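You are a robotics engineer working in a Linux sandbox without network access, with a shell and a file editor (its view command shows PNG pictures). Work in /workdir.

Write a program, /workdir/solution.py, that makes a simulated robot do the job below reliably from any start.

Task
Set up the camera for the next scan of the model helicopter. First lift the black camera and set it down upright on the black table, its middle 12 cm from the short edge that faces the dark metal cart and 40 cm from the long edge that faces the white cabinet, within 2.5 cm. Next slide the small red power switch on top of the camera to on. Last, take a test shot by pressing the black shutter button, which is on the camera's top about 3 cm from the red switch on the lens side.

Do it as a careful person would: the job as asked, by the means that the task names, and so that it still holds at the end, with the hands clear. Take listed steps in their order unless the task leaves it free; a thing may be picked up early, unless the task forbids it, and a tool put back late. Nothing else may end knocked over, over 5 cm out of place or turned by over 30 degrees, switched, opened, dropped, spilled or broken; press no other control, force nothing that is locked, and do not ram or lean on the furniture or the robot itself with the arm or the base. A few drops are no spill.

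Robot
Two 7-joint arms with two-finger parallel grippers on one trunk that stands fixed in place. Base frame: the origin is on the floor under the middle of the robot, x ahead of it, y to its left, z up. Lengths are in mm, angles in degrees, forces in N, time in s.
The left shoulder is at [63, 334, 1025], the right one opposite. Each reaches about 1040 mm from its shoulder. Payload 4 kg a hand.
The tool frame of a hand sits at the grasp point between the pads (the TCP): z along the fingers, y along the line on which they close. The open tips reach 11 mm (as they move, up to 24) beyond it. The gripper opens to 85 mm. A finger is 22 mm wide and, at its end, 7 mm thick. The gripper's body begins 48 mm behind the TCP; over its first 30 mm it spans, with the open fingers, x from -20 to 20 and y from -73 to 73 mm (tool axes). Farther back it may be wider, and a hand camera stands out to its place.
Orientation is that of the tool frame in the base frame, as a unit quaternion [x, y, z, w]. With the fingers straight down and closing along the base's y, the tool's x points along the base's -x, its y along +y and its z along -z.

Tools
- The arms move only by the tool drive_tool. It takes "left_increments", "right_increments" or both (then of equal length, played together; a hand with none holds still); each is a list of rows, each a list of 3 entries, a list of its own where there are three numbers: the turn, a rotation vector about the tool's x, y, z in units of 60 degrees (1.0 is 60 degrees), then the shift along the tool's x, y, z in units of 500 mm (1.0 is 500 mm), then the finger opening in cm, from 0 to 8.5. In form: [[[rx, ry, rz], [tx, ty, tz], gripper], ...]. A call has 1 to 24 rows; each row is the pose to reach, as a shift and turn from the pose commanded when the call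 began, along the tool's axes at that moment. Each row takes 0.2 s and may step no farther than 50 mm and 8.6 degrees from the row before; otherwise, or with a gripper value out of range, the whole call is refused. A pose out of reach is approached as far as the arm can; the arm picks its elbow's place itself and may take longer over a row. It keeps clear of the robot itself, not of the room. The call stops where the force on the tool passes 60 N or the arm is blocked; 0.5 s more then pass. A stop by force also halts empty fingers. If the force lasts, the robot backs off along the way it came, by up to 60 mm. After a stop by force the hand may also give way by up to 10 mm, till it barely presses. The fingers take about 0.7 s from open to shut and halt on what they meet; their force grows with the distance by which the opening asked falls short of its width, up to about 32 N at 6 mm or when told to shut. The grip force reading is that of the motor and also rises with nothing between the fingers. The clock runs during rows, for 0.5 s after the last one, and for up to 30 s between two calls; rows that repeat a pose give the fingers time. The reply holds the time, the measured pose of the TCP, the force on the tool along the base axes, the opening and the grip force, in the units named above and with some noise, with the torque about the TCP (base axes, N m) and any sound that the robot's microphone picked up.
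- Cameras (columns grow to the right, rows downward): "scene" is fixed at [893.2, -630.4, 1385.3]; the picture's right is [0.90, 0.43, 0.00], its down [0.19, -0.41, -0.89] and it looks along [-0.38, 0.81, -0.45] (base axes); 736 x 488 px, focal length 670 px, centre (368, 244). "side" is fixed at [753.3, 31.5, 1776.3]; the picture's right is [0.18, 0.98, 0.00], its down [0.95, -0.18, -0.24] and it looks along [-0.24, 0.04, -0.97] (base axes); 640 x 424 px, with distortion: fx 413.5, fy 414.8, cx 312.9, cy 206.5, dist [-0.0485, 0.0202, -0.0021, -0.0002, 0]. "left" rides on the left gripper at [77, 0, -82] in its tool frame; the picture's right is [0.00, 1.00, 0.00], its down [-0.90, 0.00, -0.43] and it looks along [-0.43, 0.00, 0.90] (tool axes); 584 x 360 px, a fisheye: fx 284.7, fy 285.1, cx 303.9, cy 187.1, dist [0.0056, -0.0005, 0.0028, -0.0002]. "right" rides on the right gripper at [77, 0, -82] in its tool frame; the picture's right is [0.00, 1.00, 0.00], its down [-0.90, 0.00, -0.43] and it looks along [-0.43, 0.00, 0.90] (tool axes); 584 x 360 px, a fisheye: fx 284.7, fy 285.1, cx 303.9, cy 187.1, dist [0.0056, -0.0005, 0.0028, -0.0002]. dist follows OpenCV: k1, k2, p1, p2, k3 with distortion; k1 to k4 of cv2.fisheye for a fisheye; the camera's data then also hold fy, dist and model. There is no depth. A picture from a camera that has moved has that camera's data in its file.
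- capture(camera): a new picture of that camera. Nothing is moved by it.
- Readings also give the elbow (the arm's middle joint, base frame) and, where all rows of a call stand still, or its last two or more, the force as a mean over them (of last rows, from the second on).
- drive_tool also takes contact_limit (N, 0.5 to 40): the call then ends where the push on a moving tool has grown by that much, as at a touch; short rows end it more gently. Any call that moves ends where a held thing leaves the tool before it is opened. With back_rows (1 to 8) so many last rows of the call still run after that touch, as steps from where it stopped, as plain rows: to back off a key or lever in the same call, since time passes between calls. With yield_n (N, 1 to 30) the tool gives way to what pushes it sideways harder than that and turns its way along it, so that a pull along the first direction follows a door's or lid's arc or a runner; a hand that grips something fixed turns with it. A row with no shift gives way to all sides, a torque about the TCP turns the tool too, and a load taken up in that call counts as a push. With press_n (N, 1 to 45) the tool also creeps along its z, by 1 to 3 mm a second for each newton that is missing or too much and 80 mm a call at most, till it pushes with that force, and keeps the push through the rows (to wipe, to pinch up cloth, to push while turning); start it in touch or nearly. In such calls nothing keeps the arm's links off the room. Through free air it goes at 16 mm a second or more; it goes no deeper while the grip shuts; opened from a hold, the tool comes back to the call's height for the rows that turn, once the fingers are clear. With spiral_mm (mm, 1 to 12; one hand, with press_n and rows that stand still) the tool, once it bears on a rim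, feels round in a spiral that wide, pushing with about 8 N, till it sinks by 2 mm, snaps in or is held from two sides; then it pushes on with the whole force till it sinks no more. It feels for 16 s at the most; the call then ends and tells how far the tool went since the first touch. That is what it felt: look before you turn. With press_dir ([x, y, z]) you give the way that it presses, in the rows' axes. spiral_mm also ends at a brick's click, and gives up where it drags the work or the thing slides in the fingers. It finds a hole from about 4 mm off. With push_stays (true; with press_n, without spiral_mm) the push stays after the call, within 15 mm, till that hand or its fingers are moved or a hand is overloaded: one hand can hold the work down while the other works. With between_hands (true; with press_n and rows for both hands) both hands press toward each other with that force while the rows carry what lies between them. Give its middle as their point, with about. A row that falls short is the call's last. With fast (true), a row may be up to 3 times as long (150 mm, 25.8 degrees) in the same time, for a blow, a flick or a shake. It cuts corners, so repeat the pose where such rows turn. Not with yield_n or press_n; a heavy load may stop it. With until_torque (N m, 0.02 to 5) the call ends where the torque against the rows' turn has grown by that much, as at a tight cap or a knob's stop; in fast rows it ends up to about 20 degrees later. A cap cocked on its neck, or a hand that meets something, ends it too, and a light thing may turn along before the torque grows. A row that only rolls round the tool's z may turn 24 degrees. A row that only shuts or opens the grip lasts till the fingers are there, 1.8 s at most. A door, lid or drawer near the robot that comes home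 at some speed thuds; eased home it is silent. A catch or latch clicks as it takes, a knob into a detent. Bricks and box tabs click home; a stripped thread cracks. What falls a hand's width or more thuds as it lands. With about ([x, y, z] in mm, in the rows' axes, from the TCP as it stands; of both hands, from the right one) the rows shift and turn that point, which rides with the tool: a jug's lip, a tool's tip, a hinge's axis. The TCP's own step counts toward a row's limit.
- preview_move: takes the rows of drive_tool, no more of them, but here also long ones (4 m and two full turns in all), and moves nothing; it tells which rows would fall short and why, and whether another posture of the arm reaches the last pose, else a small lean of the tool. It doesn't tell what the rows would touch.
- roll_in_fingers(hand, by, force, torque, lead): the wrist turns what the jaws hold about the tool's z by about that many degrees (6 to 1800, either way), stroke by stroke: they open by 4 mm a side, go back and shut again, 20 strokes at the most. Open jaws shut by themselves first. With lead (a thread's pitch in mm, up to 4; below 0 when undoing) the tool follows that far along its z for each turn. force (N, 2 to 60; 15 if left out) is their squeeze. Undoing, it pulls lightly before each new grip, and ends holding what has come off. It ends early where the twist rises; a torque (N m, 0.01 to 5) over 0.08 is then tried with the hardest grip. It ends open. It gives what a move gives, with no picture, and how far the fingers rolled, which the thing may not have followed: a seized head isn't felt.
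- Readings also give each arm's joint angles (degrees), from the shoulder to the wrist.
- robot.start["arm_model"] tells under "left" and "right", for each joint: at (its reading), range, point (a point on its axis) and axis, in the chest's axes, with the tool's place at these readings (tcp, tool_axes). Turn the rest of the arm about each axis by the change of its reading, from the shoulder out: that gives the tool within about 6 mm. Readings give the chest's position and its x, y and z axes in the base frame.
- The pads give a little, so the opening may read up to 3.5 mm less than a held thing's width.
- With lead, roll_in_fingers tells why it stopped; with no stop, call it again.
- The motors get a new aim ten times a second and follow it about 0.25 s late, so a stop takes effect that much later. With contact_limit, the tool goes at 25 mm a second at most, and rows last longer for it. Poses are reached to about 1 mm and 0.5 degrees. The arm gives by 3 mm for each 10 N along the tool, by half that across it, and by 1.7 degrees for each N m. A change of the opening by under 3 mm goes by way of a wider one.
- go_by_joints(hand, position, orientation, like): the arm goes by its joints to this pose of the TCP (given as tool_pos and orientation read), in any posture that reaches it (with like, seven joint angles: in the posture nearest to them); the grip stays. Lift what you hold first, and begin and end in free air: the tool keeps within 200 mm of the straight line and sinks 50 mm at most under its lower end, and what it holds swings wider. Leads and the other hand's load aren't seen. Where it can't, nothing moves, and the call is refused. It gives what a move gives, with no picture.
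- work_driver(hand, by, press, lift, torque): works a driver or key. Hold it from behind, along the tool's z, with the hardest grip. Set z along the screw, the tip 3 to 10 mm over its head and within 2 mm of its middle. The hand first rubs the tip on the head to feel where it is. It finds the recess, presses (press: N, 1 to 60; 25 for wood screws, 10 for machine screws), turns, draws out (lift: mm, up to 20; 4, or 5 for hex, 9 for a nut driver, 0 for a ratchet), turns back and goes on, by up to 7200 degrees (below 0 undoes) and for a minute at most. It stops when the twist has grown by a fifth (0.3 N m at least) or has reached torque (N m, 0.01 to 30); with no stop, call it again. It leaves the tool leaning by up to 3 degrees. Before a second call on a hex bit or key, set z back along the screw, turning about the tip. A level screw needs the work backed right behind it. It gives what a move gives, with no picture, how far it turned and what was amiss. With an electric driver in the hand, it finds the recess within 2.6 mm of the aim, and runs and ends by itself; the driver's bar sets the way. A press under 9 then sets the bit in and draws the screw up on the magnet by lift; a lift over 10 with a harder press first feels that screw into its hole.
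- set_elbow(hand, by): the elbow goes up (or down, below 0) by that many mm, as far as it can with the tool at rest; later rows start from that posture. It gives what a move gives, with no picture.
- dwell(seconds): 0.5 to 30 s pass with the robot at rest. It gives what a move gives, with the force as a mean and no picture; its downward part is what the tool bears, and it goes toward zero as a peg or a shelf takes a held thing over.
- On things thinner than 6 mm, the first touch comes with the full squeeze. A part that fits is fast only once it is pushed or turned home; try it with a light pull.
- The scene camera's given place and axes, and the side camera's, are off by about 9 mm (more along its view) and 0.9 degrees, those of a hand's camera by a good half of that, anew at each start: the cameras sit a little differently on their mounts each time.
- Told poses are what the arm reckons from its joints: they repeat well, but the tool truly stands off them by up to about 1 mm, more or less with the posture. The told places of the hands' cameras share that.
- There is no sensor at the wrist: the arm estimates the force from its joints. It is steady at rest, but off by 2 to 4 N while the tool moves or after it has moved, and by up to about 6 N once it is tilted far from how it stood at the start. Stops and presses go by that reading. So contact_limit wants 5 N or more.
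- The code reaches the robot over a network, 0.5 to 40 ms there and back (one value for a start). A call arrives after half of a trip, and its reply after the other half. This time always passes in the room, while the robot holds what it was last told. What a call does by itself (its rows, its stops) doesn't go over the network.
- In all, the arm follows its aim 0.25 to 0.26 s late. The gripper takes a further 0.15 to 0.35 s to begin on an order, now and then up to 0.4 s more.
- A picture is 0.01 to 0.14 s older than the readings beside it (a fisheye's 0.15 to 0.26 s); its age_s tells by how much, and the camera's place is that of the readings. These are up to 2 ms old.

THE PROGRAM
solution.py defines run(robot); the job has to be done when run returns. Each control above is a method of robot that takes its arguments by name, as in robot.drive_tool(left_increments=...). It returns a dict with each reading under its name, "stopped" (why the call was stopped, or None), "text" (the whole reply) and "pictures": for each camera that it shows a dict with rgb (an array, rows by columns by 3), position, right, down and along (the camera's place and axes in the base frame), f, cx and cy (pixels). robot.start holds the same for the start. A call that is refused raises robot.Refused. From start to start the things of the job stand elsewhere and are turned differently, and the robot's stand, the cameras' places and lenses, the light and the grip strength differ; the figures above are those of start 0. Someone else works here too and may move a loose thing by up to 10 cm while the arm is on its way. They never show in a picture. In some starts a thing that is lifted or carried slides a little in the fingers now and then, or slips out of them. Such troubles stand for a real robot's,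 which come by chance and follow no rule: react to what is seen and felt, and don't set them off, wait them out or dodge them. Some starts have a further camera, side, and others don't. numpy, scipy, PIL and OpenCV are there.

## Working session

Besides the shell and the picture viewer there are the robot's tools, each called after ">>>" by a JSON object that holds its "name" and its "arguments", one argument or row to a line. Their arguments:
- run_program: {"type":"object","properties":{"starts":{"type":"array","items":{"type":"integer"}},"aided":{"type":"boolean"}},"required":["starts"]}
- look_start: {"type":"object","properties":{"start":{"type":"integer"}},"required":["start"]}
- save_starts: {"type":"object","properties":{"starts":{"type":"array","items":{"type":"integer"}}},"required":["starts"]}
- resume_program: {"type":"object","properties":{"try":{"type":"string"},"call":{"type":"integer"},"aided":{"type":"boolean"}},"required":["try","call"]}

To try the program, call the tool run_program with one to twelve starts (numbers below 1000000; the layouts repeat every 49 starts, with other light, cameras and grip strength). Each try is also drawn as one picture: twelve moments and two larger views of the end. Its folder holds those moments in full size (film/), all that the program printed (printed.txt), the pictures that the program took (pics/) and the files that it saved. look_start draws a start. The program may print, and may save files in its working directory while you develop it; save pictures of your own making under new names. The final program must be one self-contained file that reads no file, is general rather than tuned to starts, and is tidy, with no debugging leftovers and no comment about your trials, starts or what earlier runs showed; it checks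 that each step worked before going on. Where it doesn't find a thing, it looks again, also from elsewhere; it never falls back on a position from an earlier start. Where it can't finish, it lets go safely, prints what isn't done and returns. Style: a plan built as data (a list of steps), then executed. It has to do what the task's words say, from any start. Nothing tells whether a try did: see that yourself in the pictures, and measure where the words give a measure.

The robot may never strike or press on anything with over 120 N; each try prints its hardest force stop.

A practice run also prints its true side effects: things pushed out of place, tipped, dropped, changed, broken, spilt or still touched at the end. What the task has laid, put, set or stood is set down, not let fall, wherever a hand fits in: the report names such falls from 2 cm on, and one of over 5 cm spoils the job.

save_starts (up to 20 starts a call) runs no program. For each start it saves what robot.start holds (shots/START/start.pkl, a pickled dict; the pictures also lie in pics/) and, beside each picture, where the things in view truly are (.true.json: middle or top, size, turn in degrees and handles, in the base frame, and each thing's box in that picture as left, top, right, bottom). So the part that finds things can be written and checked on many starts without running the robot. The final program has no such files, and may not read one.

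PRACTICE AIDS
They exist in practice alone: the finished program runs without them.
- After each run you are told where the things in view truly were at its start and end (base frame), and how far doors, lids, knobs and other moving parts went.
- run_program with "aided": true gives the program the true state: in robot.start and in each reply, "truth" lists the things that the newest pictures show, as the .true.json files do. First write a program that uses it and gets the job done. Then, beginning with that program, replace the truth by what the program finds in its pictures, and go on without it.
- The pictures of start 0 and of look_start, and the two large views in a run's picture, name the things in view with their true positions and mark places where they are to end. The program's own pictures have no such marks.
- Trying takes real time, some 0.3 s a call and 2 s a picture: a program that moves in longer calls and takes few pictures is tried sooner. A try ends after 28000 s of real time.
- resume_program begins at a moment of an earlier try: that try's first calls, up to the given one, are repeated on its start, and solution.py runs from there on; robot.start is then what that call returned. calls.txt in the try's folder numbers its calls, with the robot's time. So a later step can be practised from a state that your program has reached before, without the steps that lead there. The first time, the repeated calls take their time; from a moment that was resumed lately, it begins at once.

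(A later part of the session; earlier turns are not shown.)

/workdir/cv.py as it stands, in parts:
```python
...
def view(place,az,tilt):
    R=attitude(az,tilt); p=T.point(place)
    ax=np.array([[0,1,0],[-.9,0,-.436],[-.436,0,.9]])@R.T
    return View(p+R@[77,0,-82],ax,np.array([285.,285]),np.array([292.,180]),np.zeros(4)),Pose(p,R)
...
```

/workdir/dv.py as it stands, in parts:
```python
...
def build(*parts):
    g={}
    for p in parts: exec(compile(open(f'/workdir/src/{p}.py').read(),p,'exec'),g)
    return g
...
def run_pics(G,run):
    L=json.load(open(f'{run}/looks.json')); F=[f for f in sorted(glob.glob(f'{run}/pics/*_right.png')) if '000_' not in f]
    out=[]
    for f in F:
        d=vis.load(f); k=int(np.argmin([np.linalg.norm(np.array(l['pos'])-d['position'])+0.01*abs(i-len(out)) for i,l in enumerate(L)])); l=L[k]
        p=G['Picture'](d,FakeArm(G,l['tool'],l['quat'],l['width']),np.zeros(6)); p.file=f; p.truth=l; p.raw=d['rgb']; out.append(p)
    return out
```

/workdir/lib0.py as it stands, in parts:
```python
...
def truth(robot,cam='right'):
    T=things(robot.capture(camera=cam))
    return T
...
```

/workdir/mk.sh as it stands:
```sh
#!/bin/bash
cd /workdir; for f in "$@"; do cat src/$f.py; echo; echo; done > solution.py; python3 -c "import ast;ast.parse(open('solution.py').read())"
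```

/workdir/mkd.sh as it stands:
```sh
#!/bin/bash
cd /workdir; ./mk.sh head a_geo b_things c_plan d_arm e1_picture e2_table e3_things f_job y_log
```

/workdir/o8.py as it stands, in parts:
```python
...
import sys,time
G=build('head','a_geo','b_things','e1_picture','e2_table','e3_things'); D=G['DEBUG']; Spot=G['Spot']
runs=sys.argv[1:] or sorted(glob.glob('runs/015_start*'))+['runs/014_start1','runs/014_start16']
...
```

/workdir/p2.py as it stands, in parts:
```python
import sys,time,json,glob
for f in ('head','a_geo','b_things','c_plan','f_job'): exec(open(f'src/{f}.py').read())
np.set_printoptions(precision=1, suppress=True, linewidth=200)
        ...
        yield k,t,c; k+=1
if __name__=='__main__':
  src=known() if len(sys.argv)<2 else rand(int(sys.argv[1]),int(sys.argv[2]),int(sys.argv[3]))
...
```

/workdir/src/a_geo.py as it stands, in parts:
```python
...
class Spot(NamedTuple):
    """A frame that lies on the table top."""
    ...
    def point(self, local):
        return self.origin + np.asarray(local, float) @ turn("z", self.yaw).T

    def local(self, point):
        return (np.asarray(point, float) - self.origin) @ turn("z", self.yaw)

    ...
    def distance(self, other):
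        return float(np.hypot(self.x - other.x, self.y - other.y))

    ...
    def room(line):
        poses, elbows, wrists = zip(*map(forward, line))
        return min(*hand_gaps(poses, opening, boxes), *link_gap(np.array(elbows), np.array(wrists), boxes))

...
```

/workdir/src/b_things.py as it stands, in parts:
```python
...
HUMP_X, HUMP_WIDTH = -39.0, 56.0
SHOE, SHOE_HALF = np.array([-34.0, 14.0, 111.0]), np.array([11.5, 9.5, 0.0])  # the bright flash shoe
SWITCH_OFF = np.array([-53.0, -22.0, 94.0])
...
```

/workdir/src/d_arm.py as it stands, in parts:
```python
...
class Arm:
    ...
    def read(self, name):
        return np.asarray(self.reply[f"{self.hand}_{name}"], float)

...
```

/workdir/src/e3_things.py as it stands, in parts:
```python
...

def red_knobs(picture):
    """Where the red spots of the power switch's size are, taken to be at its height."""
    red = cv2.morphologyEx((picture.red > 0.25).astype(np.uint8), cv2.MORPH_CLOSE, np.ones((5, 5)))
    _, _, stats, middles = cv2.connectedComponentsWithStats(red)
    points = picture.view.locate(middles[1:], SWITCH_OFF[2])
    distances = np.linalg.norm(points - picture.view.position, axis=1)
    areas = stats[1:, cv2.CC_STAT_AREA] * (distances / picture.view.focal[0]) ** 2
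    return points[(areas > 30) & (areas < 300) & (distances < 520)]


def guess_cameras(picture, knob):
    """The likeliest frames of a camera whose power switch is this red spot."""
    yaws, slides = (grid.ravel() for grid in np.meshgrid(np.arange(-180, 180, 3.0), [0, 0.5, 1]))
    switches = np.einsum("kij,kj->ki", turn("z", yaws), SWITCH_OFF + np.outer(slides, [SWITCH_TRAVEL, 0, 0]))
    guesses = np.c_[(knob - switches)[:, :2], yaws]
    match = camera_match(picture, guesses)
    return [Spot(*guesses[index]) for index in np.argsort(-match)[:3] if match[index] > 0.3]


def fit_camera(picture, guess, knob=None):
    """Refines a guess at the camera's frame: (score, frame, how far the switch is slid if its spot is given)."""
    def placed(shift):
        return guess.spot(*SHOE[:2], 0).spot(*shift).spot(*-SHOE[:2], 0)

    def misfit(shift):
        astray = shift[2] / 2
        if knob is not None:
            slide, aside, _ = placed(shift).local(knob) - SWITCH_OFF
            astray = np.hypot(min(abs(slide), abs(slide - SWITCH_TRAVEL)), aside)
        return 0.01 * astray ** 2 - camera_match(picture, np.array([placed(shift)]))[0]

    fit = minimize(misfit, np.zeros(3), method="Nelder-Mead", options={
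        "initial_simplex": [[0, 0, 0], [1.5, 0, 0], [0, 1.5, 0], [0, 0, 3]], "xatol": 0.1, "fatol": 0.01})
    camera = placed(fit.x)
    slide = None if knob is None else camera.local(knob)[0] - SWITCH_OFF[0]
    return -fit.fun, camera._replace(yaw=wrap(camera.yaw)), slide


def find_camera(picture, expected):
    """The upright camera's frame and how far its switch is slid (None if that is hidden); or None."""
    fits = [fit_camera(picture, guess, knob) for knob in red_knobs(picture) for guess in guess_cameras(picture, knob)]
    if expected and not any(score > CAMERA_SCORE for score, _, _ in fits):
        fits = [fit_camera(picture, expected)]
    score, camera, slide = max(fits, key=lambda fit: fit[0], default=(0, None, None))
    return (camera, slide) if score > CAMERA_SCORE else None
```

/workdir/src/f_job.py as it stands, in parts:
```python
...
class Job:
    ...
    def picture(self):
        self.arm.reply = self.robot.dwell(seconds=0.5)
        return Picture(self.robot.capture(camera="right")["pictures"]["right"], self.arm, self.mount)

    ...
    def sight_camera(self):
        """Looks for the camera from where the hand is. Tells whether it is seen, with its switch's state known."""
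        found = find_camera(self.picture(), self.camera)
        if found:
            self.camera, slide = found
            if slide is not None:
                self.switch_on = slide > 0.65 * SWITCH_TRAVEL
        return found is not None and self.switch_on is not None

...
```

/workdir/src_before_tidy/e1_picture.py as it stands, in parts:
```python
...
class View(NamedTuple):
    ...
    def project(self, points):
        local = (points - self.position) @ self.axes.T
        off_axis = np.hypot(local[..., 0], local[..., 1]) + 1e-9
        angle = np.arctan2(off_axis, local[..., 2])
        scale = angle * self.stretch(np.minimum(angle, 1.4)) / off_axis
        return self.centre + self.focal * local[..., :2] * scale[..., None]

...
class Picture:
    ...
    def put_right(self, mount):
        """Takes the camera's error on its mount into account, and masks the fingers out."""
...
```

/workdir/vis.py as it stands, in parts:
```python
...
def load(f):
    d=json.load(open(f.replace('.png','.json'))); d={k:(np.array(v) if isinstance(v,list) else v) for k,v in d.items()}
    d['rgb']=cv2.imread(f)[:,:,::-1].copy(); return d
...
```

```bash
cd /workdir && cat > q1.py <<'EOF'
from dv import *
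G=build('head','a_geo','b_things','e1_picture','e2_table','e3_things'); Spot=G['Spot']
run='runs/018_start24'
P=run_pics(G,run)
m=re.search(r'SURVEY True \[.*?\] \S+ \[(.*?)\]',open(run+'/log.txt').read()); mount=np.array(m.group(1).split(),float)
p=P[11]; p.put_right(mount); print(p.file,p.truth['camera'])
img=np.ascontiguousarray(p.raw[...,::-1]).copy()
for k in G['red_knobs'](p):
    px=p.view.project(k); print('knob',k,px)
    cv2.circle(img,px.round().astype(int).tolist(),10,(0,255,0),1)
    for g in G['guess_cameras'](p,k):
        print('   ',G['fit_camera'](p,g,k))
for c,col in ((Spot(*p.truth['camera']),(255,255,0)),(Spot(529,-127.8,-7.7),(0,255,255))):
    sq=G['SHOE']+np.array([[1,1,0],[1,-1,0],[-1,-1,0],[-1,1,0]])*G['SHOE_HALF']
    cv2.polylines(img,[p.view.project(c.point(sq)).round().astype(np.int32)],True,col,1)
    cv2.circle(img,p.view.project(c.point(G['BUTTON'])).round().astype(int).tolist(),4,col,1)
cv2.imwrite('v/q1.png',cv2.resize(img,None,fx=1.8,fy=1.8))
EOF
python3 q1.py
```

```text
Traceback (most recent call last):
  File "/workdir/q1.py", line 5, in <module>
    m=re.search(r'SURVEY True \[.*?\] \S+ \[(.*?)\]',open(run+'/log.txt').read()); mount=np.array(m.group(1).split(),float)
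                                                                                                  ^^^^^^^
AttributeError: 'NoneType' object has no attribute 'group'
```

View /workdir/v/q1.png

```text
The path /workdir/v/q1.png does not exist. Please provide a valid path.
```

```bash
cd /workdir && grep -A1 SURVEY runs/018_start24/log.txt | cut -c1-250; sed -i "s/r'SURVEY True \\\\\[.\*?\\\\\] \\\\S+ \\\\\[(.\*?)\\\\\]'/r'SURVEY \\\\S+ \\\\[.*?\\\\] \\\\S+ \\\\[(.*?)\\\\]'/" q1.py; grep SURVEY q1.py; python3 q1.py
```

```text
m=re.search(r'SURVEY \S+ \[.*?\] \S+ \[(.*?)\]',open(run+'/log.txt').read()); mount=np.array(m.group(1).split(),float)Traceback (most recent call last):
  File "/workdir/q1.py", line 5, in <module>
    m=re.search(r'SURVEY \S+ \[.*?\] \S+ \[(.*?)\]',open(run+'/log.txt').read()); mount=np.array(m.group(1).split(),float)
                                                                                                 ^^^^^^^
AttributeError: 'NoneType' object has no attribute 'group'
```

```bash
cd /workdir && python3 - <<'EOF'
s=open('q1.py').read()
i=s.index('m=re.search'); j=s.index('\n',i)
s=s[:i]+"c=G['find_corner'](P[0]); S=P[1:7]; T,dep,mount=G['fit_table'](S,c,G['find_depth'](S,c))"+s[j:]
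open('q1.py','w').write(s)
EOF
python3 q1.py
```

```text
runs/018_start24/pics/066_right.png [614.9339283109247, 58.26377591456442, 113.32227447124176]
knob [658.9  20.6 844. ] [345.6  16.2]
    (np.float64(0.34089116908954703), Spot(x=np.float64(622.7518497801827), y=np.float64(62.29709347488492), yaw=np.float64(109.3996439113883)), np.float64(1.633714707240138))
knob [ 521.2 -176.7  844. ] [580.5 154.1]
knob [ 484.3 -144.5  844. ] [576.4 195.2]
    (np.float64(0.5758896318585278), Spot(x=np.float64(528.1543869401437), y=np.float64(-126.59870069355263), yaw=np.float64(-5.322377601762554)), np.float64(11.031837764806))
    (np.float64(0.5796392118393161), Spot(x=np.float64(529.0435748985911), y=np.float64(-127.76414804431742), yaw=np.float64(-7.69635341087988)), np.float64(10.937962858842617))
    (np.float64(0.19475276874557854), Spot(x=np.float64(532.380187942821), y=np.float64(-118.34366820614532), yaw=np.float64(5.48138238811697)), np.float64(2.6746239875099533))
knob [ 413.2 -116.8  844. ] [578.4 295.3]
    (np.float64(0.2870988341811593), Spot(x=np.float64(451.3535737128881), y=np.float64(-77.66447701792822), yaw=np.float64(23.275312181683972)), np.float64(2.4812073734622473))
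    (np.float64(0.26642951614210686), Spot(x=np.float64(451.7932650164587), y=np.float64(-77.66223773688161), yaw=np.float64(23.333989952871605)), np.float64(2.055276433249361))
    (np.float64(0.3531255489924172), Spot(x=np.float64(450.2111093380884), y=np.float64(-86.46262038529342), yaw=np.float64(12.064587844946573)), np.float64(10.452657612972203))
knob [ 392.2 -112.8  844. ] [578.4 326.8]
```

View /workdir/v/q1.png

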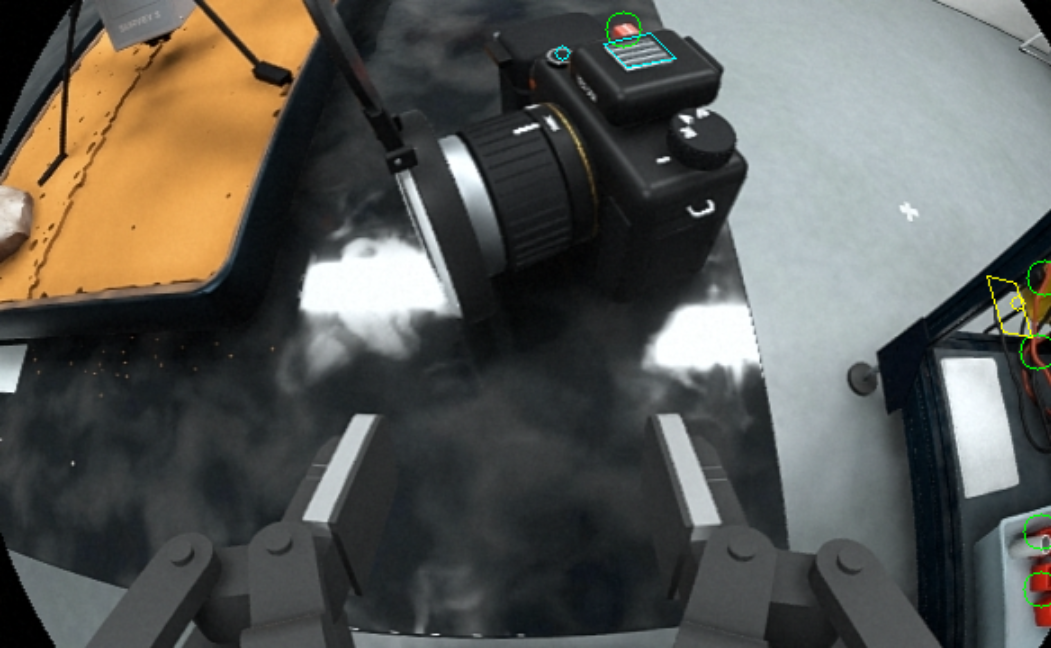

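```bash
cd /workdir && cat > q2.py <<'EOF'
from dv import *
import sys
from multiprocessing import Pool
G=build('head','a_geo','b_things','e1_picture','e2_table','e3_things'); Spot=G['Spot']
def job(run):
    P=run_pics(G,run)
    c=G['find_corner'](P[0]); S=P[1:7]; fit=G['fit_table'](S,c,G['find_depth'](S,c))
    if not fit: return []
    T,dep,mount=fit; out=[]
    for k,p in enumerate(P):
        p.put_right(mount)
        if not p.truth['camera']: continue
        tc=Spot(*p.truth['camera'])
        for knob in G['red_knobs'](p):
            for g in G['guess_cameras'](p,knob):
                s,cam,slide=G['fit_camera'](p,g,knob)
                out.append((run,k,s,cam.distance(tc),abs(G['wrap'](cam.yaw-tc.yaw)),*T.local(cam.origin)[:2],slide,p.truth['switch']))
    return out
if __name__=='__main__':
    runs=sorted(glob.glob('runs/01[578]_start*'))
    with Pool(6) as pool: R=sum(pool.map(job,runs),[])
    pickle.dump(R,open('v/q2.pkl','wb'))
    false=[r for r in R if r[3]>12 or r[4]>10]
    print(len(R),len(false))
    for r in sorted(false,key=lambda r:-r[2])[:25]: print(r[0],r[1],np.array(r[2:8]).round(2).tolist(),r[8])
    best={}
    for r in R:
        if r[3]<=12 and r[4]<=10: best[r[:2]]=max(best.get(r[:2],(0,)),r[2:])
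    print(np.percentile([b[0] for b in best.values()],[1,5,10,25,50,75]).round(2).tolist())
    for st in (0,10):
        v=[b[5] for b in best.values() if b[0]>0.52 and b[6] is not None and abs(b[6]-st)<1]; print(st,len(v),np.min(v),np.max(v))
EOF
nproc; time python3 q2.py
```

```text
2
939 74
runs/018_start24 8 [0.73, 5.95, 10.06, 181.26, 69.38, 9.62] 0.0
runs/018_start24 8 [0.73, 5.95, 10.05, 181.28, 69.37, 9.63] 0.0
runs/017_start24 8 [0.69, 6.49, 10.43, 181.28, 69.93, 9.46] 0.0
runs/017_start17 2 [0.63, 6.39, 11.24, 237.84, 147.19, 10.24] 0.0
runs/015_start8 18 [0.61, 6.31, 11.65, 432.43, 120.81, 2.97] 10.0
runs/018_start26 23 [0.59, 6.21, 10.36, 437.92, 121.0, 3.26] 10.0
runs/018_start24 11 [0.58, 204.9, 121.02, 128.55, -79.35, 10.94] 0.0
runs/017_start12 23 [0.58, 7.75, 12.33, 437.5, 122.98, 1.37] 10.0
runs/018_start24 11 [0.58, 204.22, 118.64, 127.66, -78.18, 11.03] 0.0
runs/017_start12 10 [0.56, 171.15, 157.8, 107.48, -15.01, 0.93] 0.0
runs/017_start24 11 [0.55, 200.24, 113.65, 129.26, -75.08, 8.1] 0.0
runs/015_start13 14 [0.54, 202.88, 61.69, 179.32, -103.51, -0.6] 0.0
runs/015_start13 14 [0.53, 197.96, 54.12, 175.48, -98.4, 0.38] 0.0
runs/015_start13 14 [0.53, 197.88, 54.08, 175.49, -98.32, 0.35] 0.0
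runs/017_start12 10 [0.5, 166.68, 162.83, 108.42, -10.59, -2.41] 0.0
runs/018_start24 17 [0.5, 140.16, 61.29, 185.85, -45.98, 9.31] 0.0
runs/017_start24 17 [0.49, 139.79, 61.01, 186.79, -45.45, 10.59] 0.0
runs/015_start13 8 [0.46, 371.13, 145.44, 213.23, -232.56, 10.33] 0.0
runs/015_start13 8 [0.46, 371.12, 145.41, 213.24, -232.56, 10.31] 0.0
runs/015_start13 13 [0.45, 260.84, 98.03, 176.44, -161.4, 1.39] 0.0
runs/015_start8 9 [0.45, 264.72, 61.3, 198.41, -184.68, 0.2] 0.0
runs/015_start8 9 [0.45, 264.7, 61.3, 198.41, -184.66, 0.22] 0.0
runs/015_start8 9 [0.45, 264.71, 61.31, 198.42, -184.68, 0.19] 0.0
runs/015_start13 13 [0.45, 260.71, 97.91, 176.44, -161.27, 1.43] 0.0
runs/017_start12 13 [0.44, 206.73, 104.1, 179.92, -92.58, 10.82] 0.0
[0.48, 0.65, 0.74, 0.92, 1.02, 1.07]
0 219 -1.5578647122990787 2.7107968246897656
10 72 9.042200695006137 10.194554419425899
real	0m38.889s
user	1m12.900s
sys	0m3.002s
```

```bash
cd /workdir && python3 - <<'EOF'
import pickle,numpy as np
R=pickle.load(open('v/q2.pkl','rb'))
F=[r for r in R if r[3]>20 and min(r[5:7])>15]
for r in sorted(F,key=lambda r:-r[2])[:8]: print(r[0],r[1],np.array(r[2:8]).round(2).tolist())
def sub(path, old, new):
    s=open(path).read()
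    assert s.count(old)==1, (path, old, s.count(old))
    open(path,'w').write(s.replace(old,new))
sub('src/e3_things.py','''def find_camera(picture, expected):
    """The upright camera's frame and how far its switch is slid (None if that is hidden); or None."""
    fits = [fit_camera(picture, guess, knob) for knob in red_knobs(picture) for guess in guess_cameras(picture, knob)]
''','''def find_camera(picture, table, expected):
    """The frame of the camera on the table and how far its switch is slid (None if that is hidden); or None."""
    fits = [fit_camera(picture, guess, knob) for knob in red_knobs(picture)
            for guess in guess_cameras(picture, knob) if table.local(guess.origin)[:2].min() > 15]
''')
sub('src/f_job.py','find_camera(self.picture(), self.camera)','find_camera(self.picture(), self.room.table, self.camera)')
EOF
./mkd.sh
```

```text
runs/017_start24 25 [0.37, 289.63, 103.14, 310.83, 378.72, -1.38]
runs/017_start24 25 [0.37, 289.63, 103.15, 310.86, 378.74, -1.35]
runs/017_start24 25 [0.37, 289.6, 103.12, 310.88, 378.72, -1.36]
runs/017_start12 10 [0.37, 178.95, 163.86, 31.39, 27.8, 0.09]
runs/015_start26 10 [0.34, 85.84, 157.56, 81.82, 20.0, 1.03]
runs/015_start26 10 [0.31, 87.85, 153.63, 83.48, 17.49, 2.66]
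runs/018_start24 24 [0.27, 281.2, 105.42, 306.15, 368.35, 0.2]
runs/018_start24 24 [0.27, 281.18, 105.34, 306.18, 368.34, 0.19]
```

>>> {"name": "run_program", "arguments": {
  "starts": [50,51,52,53,55,60,63,64,65,67,69,71]
}}

```text
start 50: the program ran to its end; ended at 153 s after 119 calls; force stops 0; side effects: none; picture: runs/019_start50/film.png
truly, at the start (base frame, mm): camera middle [702.0, 90.0, 804.0], turned 11.0 degrees; black table top [868.0, 935.0, 750.0], turned -90.0 degrees; camera power switch middle [670.0, 138.0, 843.0], slid to 0.0 (shut 0.0, open 10.0); shutter button middle [678.0, 103.0, 839.0], slid to -0.0 (shut 0.0, open 2.0); battery lid middle [646.0, 107.0, 827.0], turned to -0.0 degrees (shut 0.0, open 110.0); battery lid latch middle [624.0, 96.0, 806.0], slid to 0.0 (shut 0.0, open 14.0); lens flap middle [730.0, 19.0, 900.0], turned to 170.0 degrees (shut 0.0, open 170.0)
truly, at the end (base frame, mm): camera middle [886.0, 66.0, 804.0], turned 49.0 degrees; black table top [868.0, 935.0, 750.0], turned -90.0 degrees; camera power switch middle [839.0, 78.0, 843.0], slid to 10.0 (shut 0.0, open 10.0); shutter button middle [859.0, 62.0, 839.0], slid to -0.0 (shut 0.0, open 2.0); lens flap middle [952.0, 27.0, 900.0], turned to 170.0 degrees (shut 0.0, open 170.0); battery lid middle [831.0, 45.0, 827.0], turned to -0.0 degrees (shut 0.0, open 110.0); mode dial middle [891.0, 134.0, 844.0], turned to 0.0 degrees (shut 0.0, open 120.0); battery lid latch middle [821.0, 23.0, 806.0], slid to 0.0 (shut 0.0, open 14.0); zoom ring middle [914.0, 60.0, 800.0], turned to 0.0 degrees (shut 0.0, open 70.0); upper rotor middle [895.0, 385.0, 944.0], turned to 0.0 degrees (shut 0.0, open 360.0); lower rotor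 middle [891.0, 387.0, 913.0], turned to -0.0 degrees (shut 0.0, open 360.0); model helicopter middle [885.0, 390.0, 886.0], turned -78.0 degrees; rotor switch middle [910.0, 400.0, 885.0], slid to 0.0 (shut 0.0, open 12.0); tape strip middle [580.0, 524.0, 750.0], turned -90.0 degrees
truly, parts that move: camera power switch slides from 0 (shut) to 10 (open) mm: 0 at the start, 0 to 10 on the way, 10 at the end; shutter button slides from 0 (shut) to 2 (open) mm: -0 at the start, -0 to 1.5 on the way, -0 at the end; battery lid turns from 0 (shut) to 110 (open) degrees: -0 at the start, -0 to -0 on the way, -0 at the end; battery lid latch slides from 0 (shut) to 14 (open) mm: 0 at the start, 0 to 0 on the way, 0 at the end; lens flap turns from 0 (shut) to 170 (open) degrees: 170 at the start, 169.9 to 170 on the way, 170 at the end; zoom ring turns from 0 (shut) to 70 (open) degrees: 0 at the start, 0 to 0 on the way, 0 at the end; mode dial turns from 0 (shut) to 120 (open) degrees: 0 at the start, 0 to 0 on the way, 0 at the end; upper rotor turns from 0 (shut) to 360 (open) degrees: 0 at the start, 0 to 0 on the way, 0 at the end
Done: move the left arm out of the way.
Done: find the table.
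Done: measure the table's edges.
Done: find the helicopter and its rotor blade.
MOVE from [249.9 139.1] -80 ((1, 78), array([433.3, 117. ]), -41, 12, [18, 18, 18, 18, 18, 18, 18, 38, 18, 18, 18, 18])
Done: lift the camera and set it down at its place.
Done: slide the power switch to on.
Done: press the shutter button.
Done: take the hand away and check the result.

start 51: the program ran to its end; ended at 146 s after 114 calls; force stops 0; side effects: none; picture: runs/019_start51/film.png
truly, at the start (base frame, mm): camera middle [494.0, 30.0, 804.0], turned 37.0 degrees; black table top [818.0, 935.0, 750.0], turned -90.0 degrees; camera power switch middle [444.0, 59.0, 843.0], slid to 0.0 (shut 0.0, open 10.0); shutter button middle [467.0, 31.0, 839.0], slid to -0.0 (shut 0.0, open 2.0); lens flap middle [551.0, -21.0, 900.0], turned to 170.0 degrees (shut 0.0, open 170.0); battery lid middle [436.0, 20.0, 827.0], turned to -0.0 degrees (shut 0.0, open 110.0); battery lid latch middle [422.0, 1.0, 806.0], slid to 0.0 (shut 0.0, open 14.0); zoom ring middle [521.0, 19.0, 800.0], turned to 0.0 degrees (shut 0.0, open 70.0); mode dial middle [512.0, 96.0, 844.0], turned to 0.0 degrees (shut 0.0, open 120.0)
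truly, at the end (base frame, mm): camera middle [830.0, 67.0, 804.0], turned 63.0 degrees; black table top [818.0, 935.0, 750.0], turned -90.0 degrees; camera power switch middle [782.0, 67.0, 843.0], slid to 10.0 (shut 0.0, open 10.0); shutter button middle [806.0, 56.0, 839.0], slid to -0.0 (shut 0.0, open 2.0); lens flap middle [904.0, 45.0, 899.0], turned to 169.9 degrees (shut 0.0, open 170.0); battery lid middle [782.0, 33.0, 827.0], turned to -0.0 degrees (shut 0.0, open 110.0); mode dial middle [818.0, 134.0, 844.0], turned to 0.0 degrees (shut 0.0, open 120.0); battery lid latch middle [778.0, 9.0, 806.0], slid to 0.0 (shut 0.0, open 14.0); zoom ring middle [859.0, 68.0, 800.0], turned to 0.0 degrees (shut 0.0, open 70.0); upper rotor middle [845.0, 385.0, 944.0], turned to 0.0 degrees (shut 0.0, open 360.0); lower rotor middle [841.0, 387.0, 913.0], turned to -0.0 degrees (shut 0.0, open 360.0); model helicopter middle [835.0, 390.0, 886.0], turned -78.0 degrees; rotor switch middle [860.0, 400.0, 885.0], slid to 0.0 (shut 0.0, open 12.0)
truly, parts that move: camera power switch slides from 0 (shut) to 10 (open) mm: 0 at the start, 0 to 10 on the way, 10 at the end; shutter button slides from 0 (shut) to 2 (open) mm: -0 at the start, -0 to 1.5 on the way, -0 at the end; lens flap turns from 0 (shut) to 170 (open) degrees: 170 at the start, 169.9 to 170 on the way, 169.9 at the end; battery lid turns from 0 (shut) to 110 (open) degrees: -0 at the start, -0 to -0 on the way, -0 at the end; battery lid latch slides from 0 (shut) to 14 (open) mm: 0 at the start, 0 to 0 on the way, 0 at the end; zoom ring turns from 0 (shut) to 70 (open) degrees: 0 at the start, 0 to 0 on the way, 0 at the end; mode dial turns from 0 (shut) to 120 (open) degrees: 0 at the start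, 0 to 0 on the way, 0 at the end; upper rotor turns from 0 (shut) to 360 (open) degrees: 0 at the start, 0 to 0 on the way, 0 at the end
Done: move the left arm out of the way.
Done: find the table.
Done: measure the table's edges.
Done: find the helicopter and its rotor blade.
MOVE from [93.  78.6] -54 ((1, 60), array([429.8, 117. ]), -27, 13, [38, 38, 38, 38, 38, 18, 18, 18, 18, 18, 18, 18, 18])
Done: lift the camera and set it down at its place.
Done: slide the power switch to on.
Done: press the shutter button.
Done: take the hand away and check the result.

start 52: the program ran to its end; ended at 148 s after 115 calls; force stops 0; side effects: none; picture: runs/019_start52/film.png
truly, at the start (base frame, mm): camera middle [454.0, 24.0, 804.0], turned 4.0 degrees; black table top [768.0, 885.0, 750.0], turned -90.0 degrees; camera power switch middle [428.0, 75.0, 843.0], slid to 0.0 (shut 0.0, open 10.0); shutter button middle [432.0, 39.0, 839.0], slid to -0.0 (shut 0.0, open 2.0); lens flap middle [474.0, -50.0, 900.0], turned to 170.0 degrees (shut 0.0, open 170.0); battery lid middle [400.0, 47.0, 827.0], turned to -0.0 degrees (shut 0.0, open 110.0); battery lid latch middle [378.0, 39.0, 806.0], slid to 0.0 (shut 0.0, open 14.0); mode dial middle [505.0, 69.0, 844.0], turned to 0.0 degrees (shut 0.0, open 120.0); zoom ring middle [470.0, 0.0, 800.0], turned to 0.0 degrees (shut 0.0, open 70.0)
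truly, at the end (base frame, mm): camera middle [785.0, 19.0, 804.0], turned 70.0 degrees; black table top [768.0, 885.0, 750.0], turned -90.0 degrees; camera power switch middle [737.0, 13.0, 843.0], slid to 10.0 (shut 0.0, open 10.0); shutter button middle [762.0, 5.0, 839.0], slid to -0.0 (shut 0.0, open 2.0); lens flap middle [861.0, 6.0, 899.0], turned to 169.9 degrees (shut 0.0, open 170.0); battery lid middle [741.0, -21.0, 827.0], turned to -0.0 degrees (shut 0.0, open 110.0); mode dial middle [765.0, 84.0, 844.0], turned to 0.0 degrees (shut 0.0, open 120.0); battery lid latch middle [740.0, -45.0, 806.0], slid to 0.0 (shut 0.0, open 14.0); zoom ring middle [813.0, 24.0, 800.0], turned to 0.0 degrees (shut 0.0, open 70.0); upper rotor middle [795.0, 335.0, 944.0], turned to 0.0 degrees (shut 0.0, open 360.0); lower rotor middle [791.0, 337.0, 913.0], turned to -0.0 degrees (shut 0.0, open 360.0); model helicopter middle [785.0, 340.0, 886.0], turned -78.0 degrees; rotor switch middle [810.0, 350.0, 885.0], slid to 0.0 (shut 0.0, open 12.0)
truly, parts that move: camera power switch slides from 0 (shut) to 10 (open) mm: 0 at the start, 0 to 10 on the way, 10 at the end; shutter button slides from 0 (shut) to 2 (open) mm: -0 at the start, -0 to 1.5 on the way, -0 at the end; lens flap turns from 0 (shut) to 170 (open) degrees: 170 at the start, 169.9 to 170 on the way, 169.9 at the end; battery lid turns from 0 (shut) to 110 (open) degrees: -0 at the start, -0 to -0 on the way, -0 at the end; battery lid latch slides from 0 (shut) to 14 (open) mm: 0 at the start, 0 to 0 on the way, 0 at the end; mode dial turns from 0 (shut) to 120 (open) degrees: 0 at the start, 0 to 0 on the way, 0 at the end; zoom ring turns from 0 (shut) to 70 (open) degrees: 0 at the start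, 0 to 0 on the way, 0 at the end; upper rotor turns from 0 (shut) to 360 (open) degrees: 0 at the start, 0 to 0 on the way, 0 at the end
Done: move the left arm out of the way.
Done: find the table.
Done: measure the table's edges.
Done: find the helicopter and its rotor blade.
MOVE from [103. 123.] -87 ((1, 60), array([433.2, 117. ]), -20, 13, [38, 38, 38, 38, 38, 38, 18, 18, 18, 18, 18, 38, 18])
Done: lift the camera and set it down at its place.
Done: slide the power switch to on.
Done: press the shutter button.
Done: take the hand away and check the result.

start 53: the program ran to its end; ended at 173 s after 133 calls; force stops 0; side effects: none; picture: runs/019_start53/film.png
truly, at the start (base frame, mm): camera middle [542.0, -71.0, 804.0], turned 14.0 degrees; black table top [818.0, 835.0, 750.0], turned -90.0 degrees; camera power switch middle [507.0, -25.0, 843.0], slid to 0.0 (shut 0.0, open 10.0); shutter button middle [518.0, -59.0, 839.0], slid to -0.0 (shut 0.0, open 2.0); lens flap middle [574.0, -140.0, 900.0], turned to 170.0 degrees (shut 0.0, open 170.0); battery lid middle [485.0, -57.0, 827.0], turned to -0.0 degrees (shut 0.0, open 110.0); battery lid latch middle [464.0, -69.0, 806.0], slid to 0.0 (shut 0.0, open 14.0); mode dial middle [584.0, -18.0, 844.0], turned to 0.0 degrees (shut 0.0, open 120.0); zoom ring middle [562.0, -91.0, 800.0], turned to 0.0 degrees (shut 0.0, open 70.0)
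truly, at the end (base frame, mm): camera middle [831.0, -33.0, 804.0], turned 70.0 degrees; black table top [818.0, 835.0, 750.0], turned -90.0 degrees; camera power switch middle [782.0, -39.0, 843.0], slid to 10.0 (shut 0.0, open 10.0); shutter button middle [807.0, -47.0, 839.0], slid to -0.0 (shut 0.0, open 2.0); lens flap middle [906.0, -46.0, 899.0], turned to 169.4 degrees (shut 0.0, open 170.0); battery lid middle [787.0, -72.0, 827.0], turned to -0.0 degrees (shut 0.0, open 110.0); mode dial middle [811.0, 32.0, 844.0], turned to 0.0 degrees (shut 0.0, open 120.0); battery lid latch middle [785.0, -97.0, 806.0], slid to 0.0 (shut 0.0, open 14.0); zoom ring middle [859.0, -28.0, 800.0], turned to 0.0 degrees (shut 0.0, open 70.0); upper rotor middle [845.0, 285.0, 944.0], turned to 0.0 degrees (shut 0.0, open 360.0); lower rotor middle [841.0, 287.0, 913.0], turned to -0.0 degrees (shut 0.0, open 360.0); model helicopter middle [835.0, 290.0, 886.0], turned -78.0 degrees; rotor switch middle [860.0, 300.0, 885.0], slid to 0.0 (shut 0.0, open 12.0); tape strip middle [530.0, 424.0, 750.0], turned -90.0 degrees; large rock middle [637.0, 408.0, 800.0], turned -110.0 degrees
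truly, parts that move: camera power switch slides from 0 (shut) to 10 (open) mm: 0 at the start, 0 to 10 on the way, 10 at the end; shutter button slides from 0 (shut) to 2 (open) mm: -0 at the start, -0 to 1.5 on the way, -0 at the end; lens flap turns from 0 (shut) to 170 (open) degrees: 170 at the start, 169.4 to 170 on the way, 169.4 at the end; battery lid turns from 0 (shut) to 110 (open) degrees: -0 at the start, -0 to 0.2 on the way, -0 at the end; battery lid latch slides from 0 (shut) to 14 (open) mm: 0 at the start, 0 to 0 on the way, 0 at the end; mode dial turns from 0 (shut) to 120 (open) degrees: 0 at the start, 0 to 0 on the way, 0 at the end; zoom ring turns from 0 (shut) to 70 (open) degrees: 0 at the start, 0 to 0 on the way, 0 at the end; upper rotor turns from 0 (shut) to 360 (open) degrees: 0 at the start, 0 to 0 on the way, 0 at the end
Done: move the left arm out of the way.
Done: find the table.
Done: measure the table's edges.
Done: find the helicopter and its rotor blade.
MOVE from [140.9  77.7] -76 ((1, 60), array([429.3, 117. ]), -27, 11, [38, 38, 38, 18, 18, 18, 18, 18, 18, 18, 18])
The camera slipped out of the fingers.
MOVE from [142.7  81.6] -74 ((1, 60), array([429.3, 117. ]), -20, 11, [38, 38, 38, 38, 18, 18, 18, 18, 38, 38, 18])
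Done: lift the camera and set it down at its place.
Done: slide the power switch to on.
Done: press the shutter button.
Done: take the hand away and check the result.

start 55: the program ran to its end; ended at 152 s after 117 calls; force stops 0; side effects: none; picture: runs/019_start55/film.png
truly, at the start (base frame, mm): camera middle [551.0, 8.0, 804.0], turned -7.0 degrees; black table top [818.0, 835.0, 750.0], turned -90.0 degrees; camera power switch middle [535.0, 64.0, 843.0], slid to 0.0 (shut 0.0, open 10.0); shutter button middle [532.0, 28.0, 839.0], slid to -0.0 (shut 0.0, open 2.0); lens flap middle [555.0, -68.0, 900.0], turned to 170.0 degrees (shut 0.0, open 170.0); battery lid middle [502.0, 42.0, 827.0], turned to -0.0 degrees (shut 0.0, open 110.0); battery lid latch middle [479.0, 38.0, 806.0], slid to 0.0 (shut 0.0, open 14.0); mode dial middle [610.0, 42.0, 844.0], turned to 0.0 degrees (shut 0.0, open 120.0); zoom ring middle [562.0, -18.0, 800.0], turned to 0.0 degrees (shut 0.0, open 70.0)
truly, at the end (base frame, mm): camera middle [833.0, -31.0, 804.0], turned 56.0 degrees; black table top [818.0, 835.0, 750.0], turned -90.0 degrees; camera power switch middle [785.0, -26.0, 843.0], slid to 10.0 (shut 0.0, open 10.0); shutter button middle [808.0, -39.0, 839.0], slid to -0.0 (shut 0.0, open 2.0); lens flap middle [904.0, -62.0, 899.0], turned to 169.9 degrees (shut 0.0, open 170.0); battery lid middle [781.0, -59.0, 827.0], turned to -0.0 degrees (shut 0.0, open 110.0); mode dial middle [830.0, 37.0, 844.0], turned to 0.0 degrees (shut 0.0, open 120.0); battery lid latch middle [774.0, -82.0, 806.0], slid to 0.0 (shut 0.0, open 14.0); zoom ring middle [862.0, -34.0, 800.0], turned to 0.0 degrees (shut 0.0, open 70.0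); upper rotor middle [845.0, 285.0, 944.0], turned to 0.0 degrees (shut 0.0, open 360.0); lower rotor middle [841.0, 287.0, 913.0], turned to -0.0 degrees (shut 0.0, open 360.0); model helicopter middle [835.0, 290.0, 886.0], turned -78.0 degrees; rotor switch middle [860.0, 300.0, 885.0], slid to 0.0 (shut 0.0, open 12.0); tape strip middle [530.0, 424.0, 750.0], turned -90.0 degrees; large rock middle [637.0, 408.0, 800.0], turned -110.0 degrees
truly, parts that move: camera power switch slides from 0 (shut) to 10 (open) mm: 0 at the start, 0 to 10 on the way, 10 at the end; shutter button slides from 0 (shut) to 2 (open) mm: -0 at the start, -0 to 1.5 on the way, -0 at the end; lens flap turns from 0 (shut) to 170 (open) degrees: 170 at the start, 169.9 to 170 on the way, 169.9 at the end; battery lid turns from 0 (shut) to 110 (open) degrees: -0 at the start, -0 to -0 on the way, -0 at the end; battery lid latch slides from 0 (shut) to 14 (open) mm: 0 at the start, 0 to 0 on the way, 0 at the end; mode dial turns from 0 (shut) to 120 (open) degrees: 0 at the start, 0 to 0 on the way, 0 at the end; zoom ring turns from 0 (shut) to 70 (open) degrees: 0 at the start, 0 to 0 on the way, 0 at the end; upper rotor turns from 0 (shut) to 360 (open) degrees: 0 at the start, 0 to 0 on the way, 0 at the end
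Done: move the left arm out of the way.
Done: find the table.
Done: measure the table's edges.
Done: find the helicopter and its rotor blade.
MOVE from [149.3 157.1] -98 ((1, 78), array([432.8, 117. ]), -34, 13, [38, 38, 38, 38, 38, 18, 18, 18, 18, 18, 18, 18, 18])
Done: lift the camera and set it down at its place.
Done: slide the power switch to on.
Done: press the shutter button.
Done: take the hand away and check the result.

start 60: the program ran to its end; ended at 163 s after 118 calls; force stops 0; side effects: none; picture: runs/019_start60/film.png
truly, at the start (base frame, mm): camera middle [614.0, 56.0, 804.0], turned 104.0 degrees; black table top [767.0, 935.0, 750.0], turned -90.0 degrees; camera power switch middle [568.0, 21.0, 843.0], slid to 0.0 (shut 0.0, open 10.0); shutter button middle [602.0, 32.0, 839.0], slid to -0.0 (shut 0.0, open 2.0); mode dial middle [561.0, 99.0, 844.0], turned to 0.0 degrees (shut 0.0, open 120.0); battery lid middle [600.0, -1.0, 827.0], turned to -0.0 degrees (shut 0.0, open 110.0)
truly, at the end (base frame, mm): camera middle [783.0, 68.0, 804.0], turned 49.0 degrees; black table top [767.0, 935.0, 750.0], turned -90.0 degrees; camera power switch middle [736.0, 80.0, 843.0], slid to 10.0 (shut 0.0, open 10.0); shutter button middle [757.0, 64.0, 839.0], slid to -0.0 (shut 0.0, open 2.0); lens flap middle [849.0, 29.0, 899.0], turned to 169.9 degrees (shut 0.0, open 170.0); battery lid middle [728.0, 47.0, 827.0], turned to -0.0 degrees (shut 0.0, open 110.0); mode dial middle [788.0, 136.0, 844.0], turned to 0.0 degrees (shut 0.0, open 120.0); battery lid latch middle [718.0, 25.0, 806.0], slid to 0.0 (shut 0.0, open 14.0); zoom ring middle [811.0, 62.0, 800.0], turned to 0.0 degrees (shut 0.0, open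 70.0); upper rotor middle [795.0, 385.0, 944.0], turned to 0.0 degrees (shut 0.0, open 360.0); lower rotor middle [791.0, 387.0, 913.0], turned to -0.0 degrees (shut 0.0, open 360.0); model helicopter middle [785.0, 390.0, 886.0], turned -78.0 degrees; rotor switch middle [810.0, 400.0, 885.0], slid to 0.0 (shut 0.0, open 12.0)
truly, parts that move: camera power switch slides from 0 (shut) to 10 (open) mm: 0 at the start, 0 to 10 on the way, 10 at the end; shutter button slides from 0 (shut) to 2 (open) mm: -0 at the start, -0 to 1.5 on the way, -0 at the end; mode dial turns from 0 (shut) to 120 (open) degrees: 0 at the start, 0 to 0 on the way, 0 at the end; battery lid turns from 0 (shut) to 110 (open) degrees: -0 at the start, -0 to -0 on the way, -0 at the end; battery lid latch slides from 0 (shut) to 14 (open) mm: 0 at the start, 0 to 0 on the way, 0 at the end; lens flap turns from 0 (shut) to 170 (open) degrees: 170 at the start, 169.9 to 170 on the way, 169.9 at the end; zoom ring turns from 0 (shut) to 70 (open) degrees: 0 at the start, 0 to 0 on the way, 0 at the end; upper rotor turns from 0 (shut) to 360 (open) degrees: 0 at the start, 0 to 0 on the way, 0 at the end
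Done: move the left arm out of the way.
Done: find the table.
Done: measure the table's edges.
Done: find the helicopter and its rotor blade.
MOVE from [261.2 105.7] 15 ((1, 78), array([430.9, 117. ]), -41, 7, [38, 18, 18, 18, 18, 18, 18])
Done: lift the camera and set it down at its place.
Done: slide the power switch to on.
Done: press the shutter button.
Done: take the hand away and check the result.

start 63: the program ran to its end; ended at 148 s after 117 calls; force stops 0; side effects: none; picture: runs/019_start63/film.png
truly, at the start (base frame, mm): camera middle [451.0, 27.0, 804.0], turned 27.0 degrees; black table top [768.0, 885.0, 750.0], turned -90.0 degrees; camera power switch middle [407.0, 64.0, 843.0], slid to 0.0 (shut 0.0, open 10.0); shutter button middle [425.0, 32.0, 839.0], slid to -0.0 (shut 0.0, open 2.0); lens flap middle [497.0, -34.0, 900.0], turned to 170.0 degrees (shut 0.0, open 170.0); mode dial middle [481.0, 87.0, 844.0], turned to 0.0 degrees (shut 0.0, open 120.0); battery lid middle [392.0, 27.0, 827.0], turned to -0.0 degrees (shut 0.0, open 110.0); battery lid latch middle [374.0, 11.0, 806.0], slid to 0.0 (shut 0.0, open 14.0); zoom ring middle [475.0, 11.0, 800.0], turned to 0.0 degrees (shut 0.0, open 70.0)
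truly, at the end (base frame, mm): camera middle [784.0, 19.0, 804.0], turned 69.0 degrees; black table top [768.0, 885.0, 750.0], turned -90.0 degrees; camera power switch middle [736.0, 13.0, 843.0], slid to 10.0 (shut 0.0, open 10.0); shutter button middle [760.0, 5.0, 839.0], slid to -0.0 (shut 0.0, open 2.0); lens flap middle [859.0, 6.0, 899.0], turned to 169.9 degrees (shut 0.0, open 170.0); battery lid middle [740.0, -20.0, 827.0], turned to -0.0 degrees (shut 0.0, open 110.0); mode dial middle [764.0, 84.0, 844.0], turned to 0.0 degrees (shut 0.0, open 120.0); battery lid latch middle [738.0, -44.0, 806.0], slid to 0.0 (shut 0.0, open 14.0); zoom ring middle [812.0, 23.0, 800.0], turned to 0.0 degrees (shut 0.0, open 70.0); upper rotor middle [795.0, 335.0, 944.0], turned to 0.0 degrees (shut 0.0, open 360.0); lower rotor middle [791.0, 337.0, 913.0], turned to -0.0 degrees (shut 0.0, open 360.0); model helicopter middle [785.0, 340.0, 886.0], turned -78.0 degrees; rotor switch middle [810.0, 350.0, 885.0], slid to 0.0 (shut 0.0, open 12.0); large rock middle [587.0, 458.0, 800.0], turned -110.0 degrees; tape strip middle [480.0, 474.0, 750.0], turned -90.0 degrees; tape strip middle [563.0, 567.0, 750.0], turned 0.0 degrees
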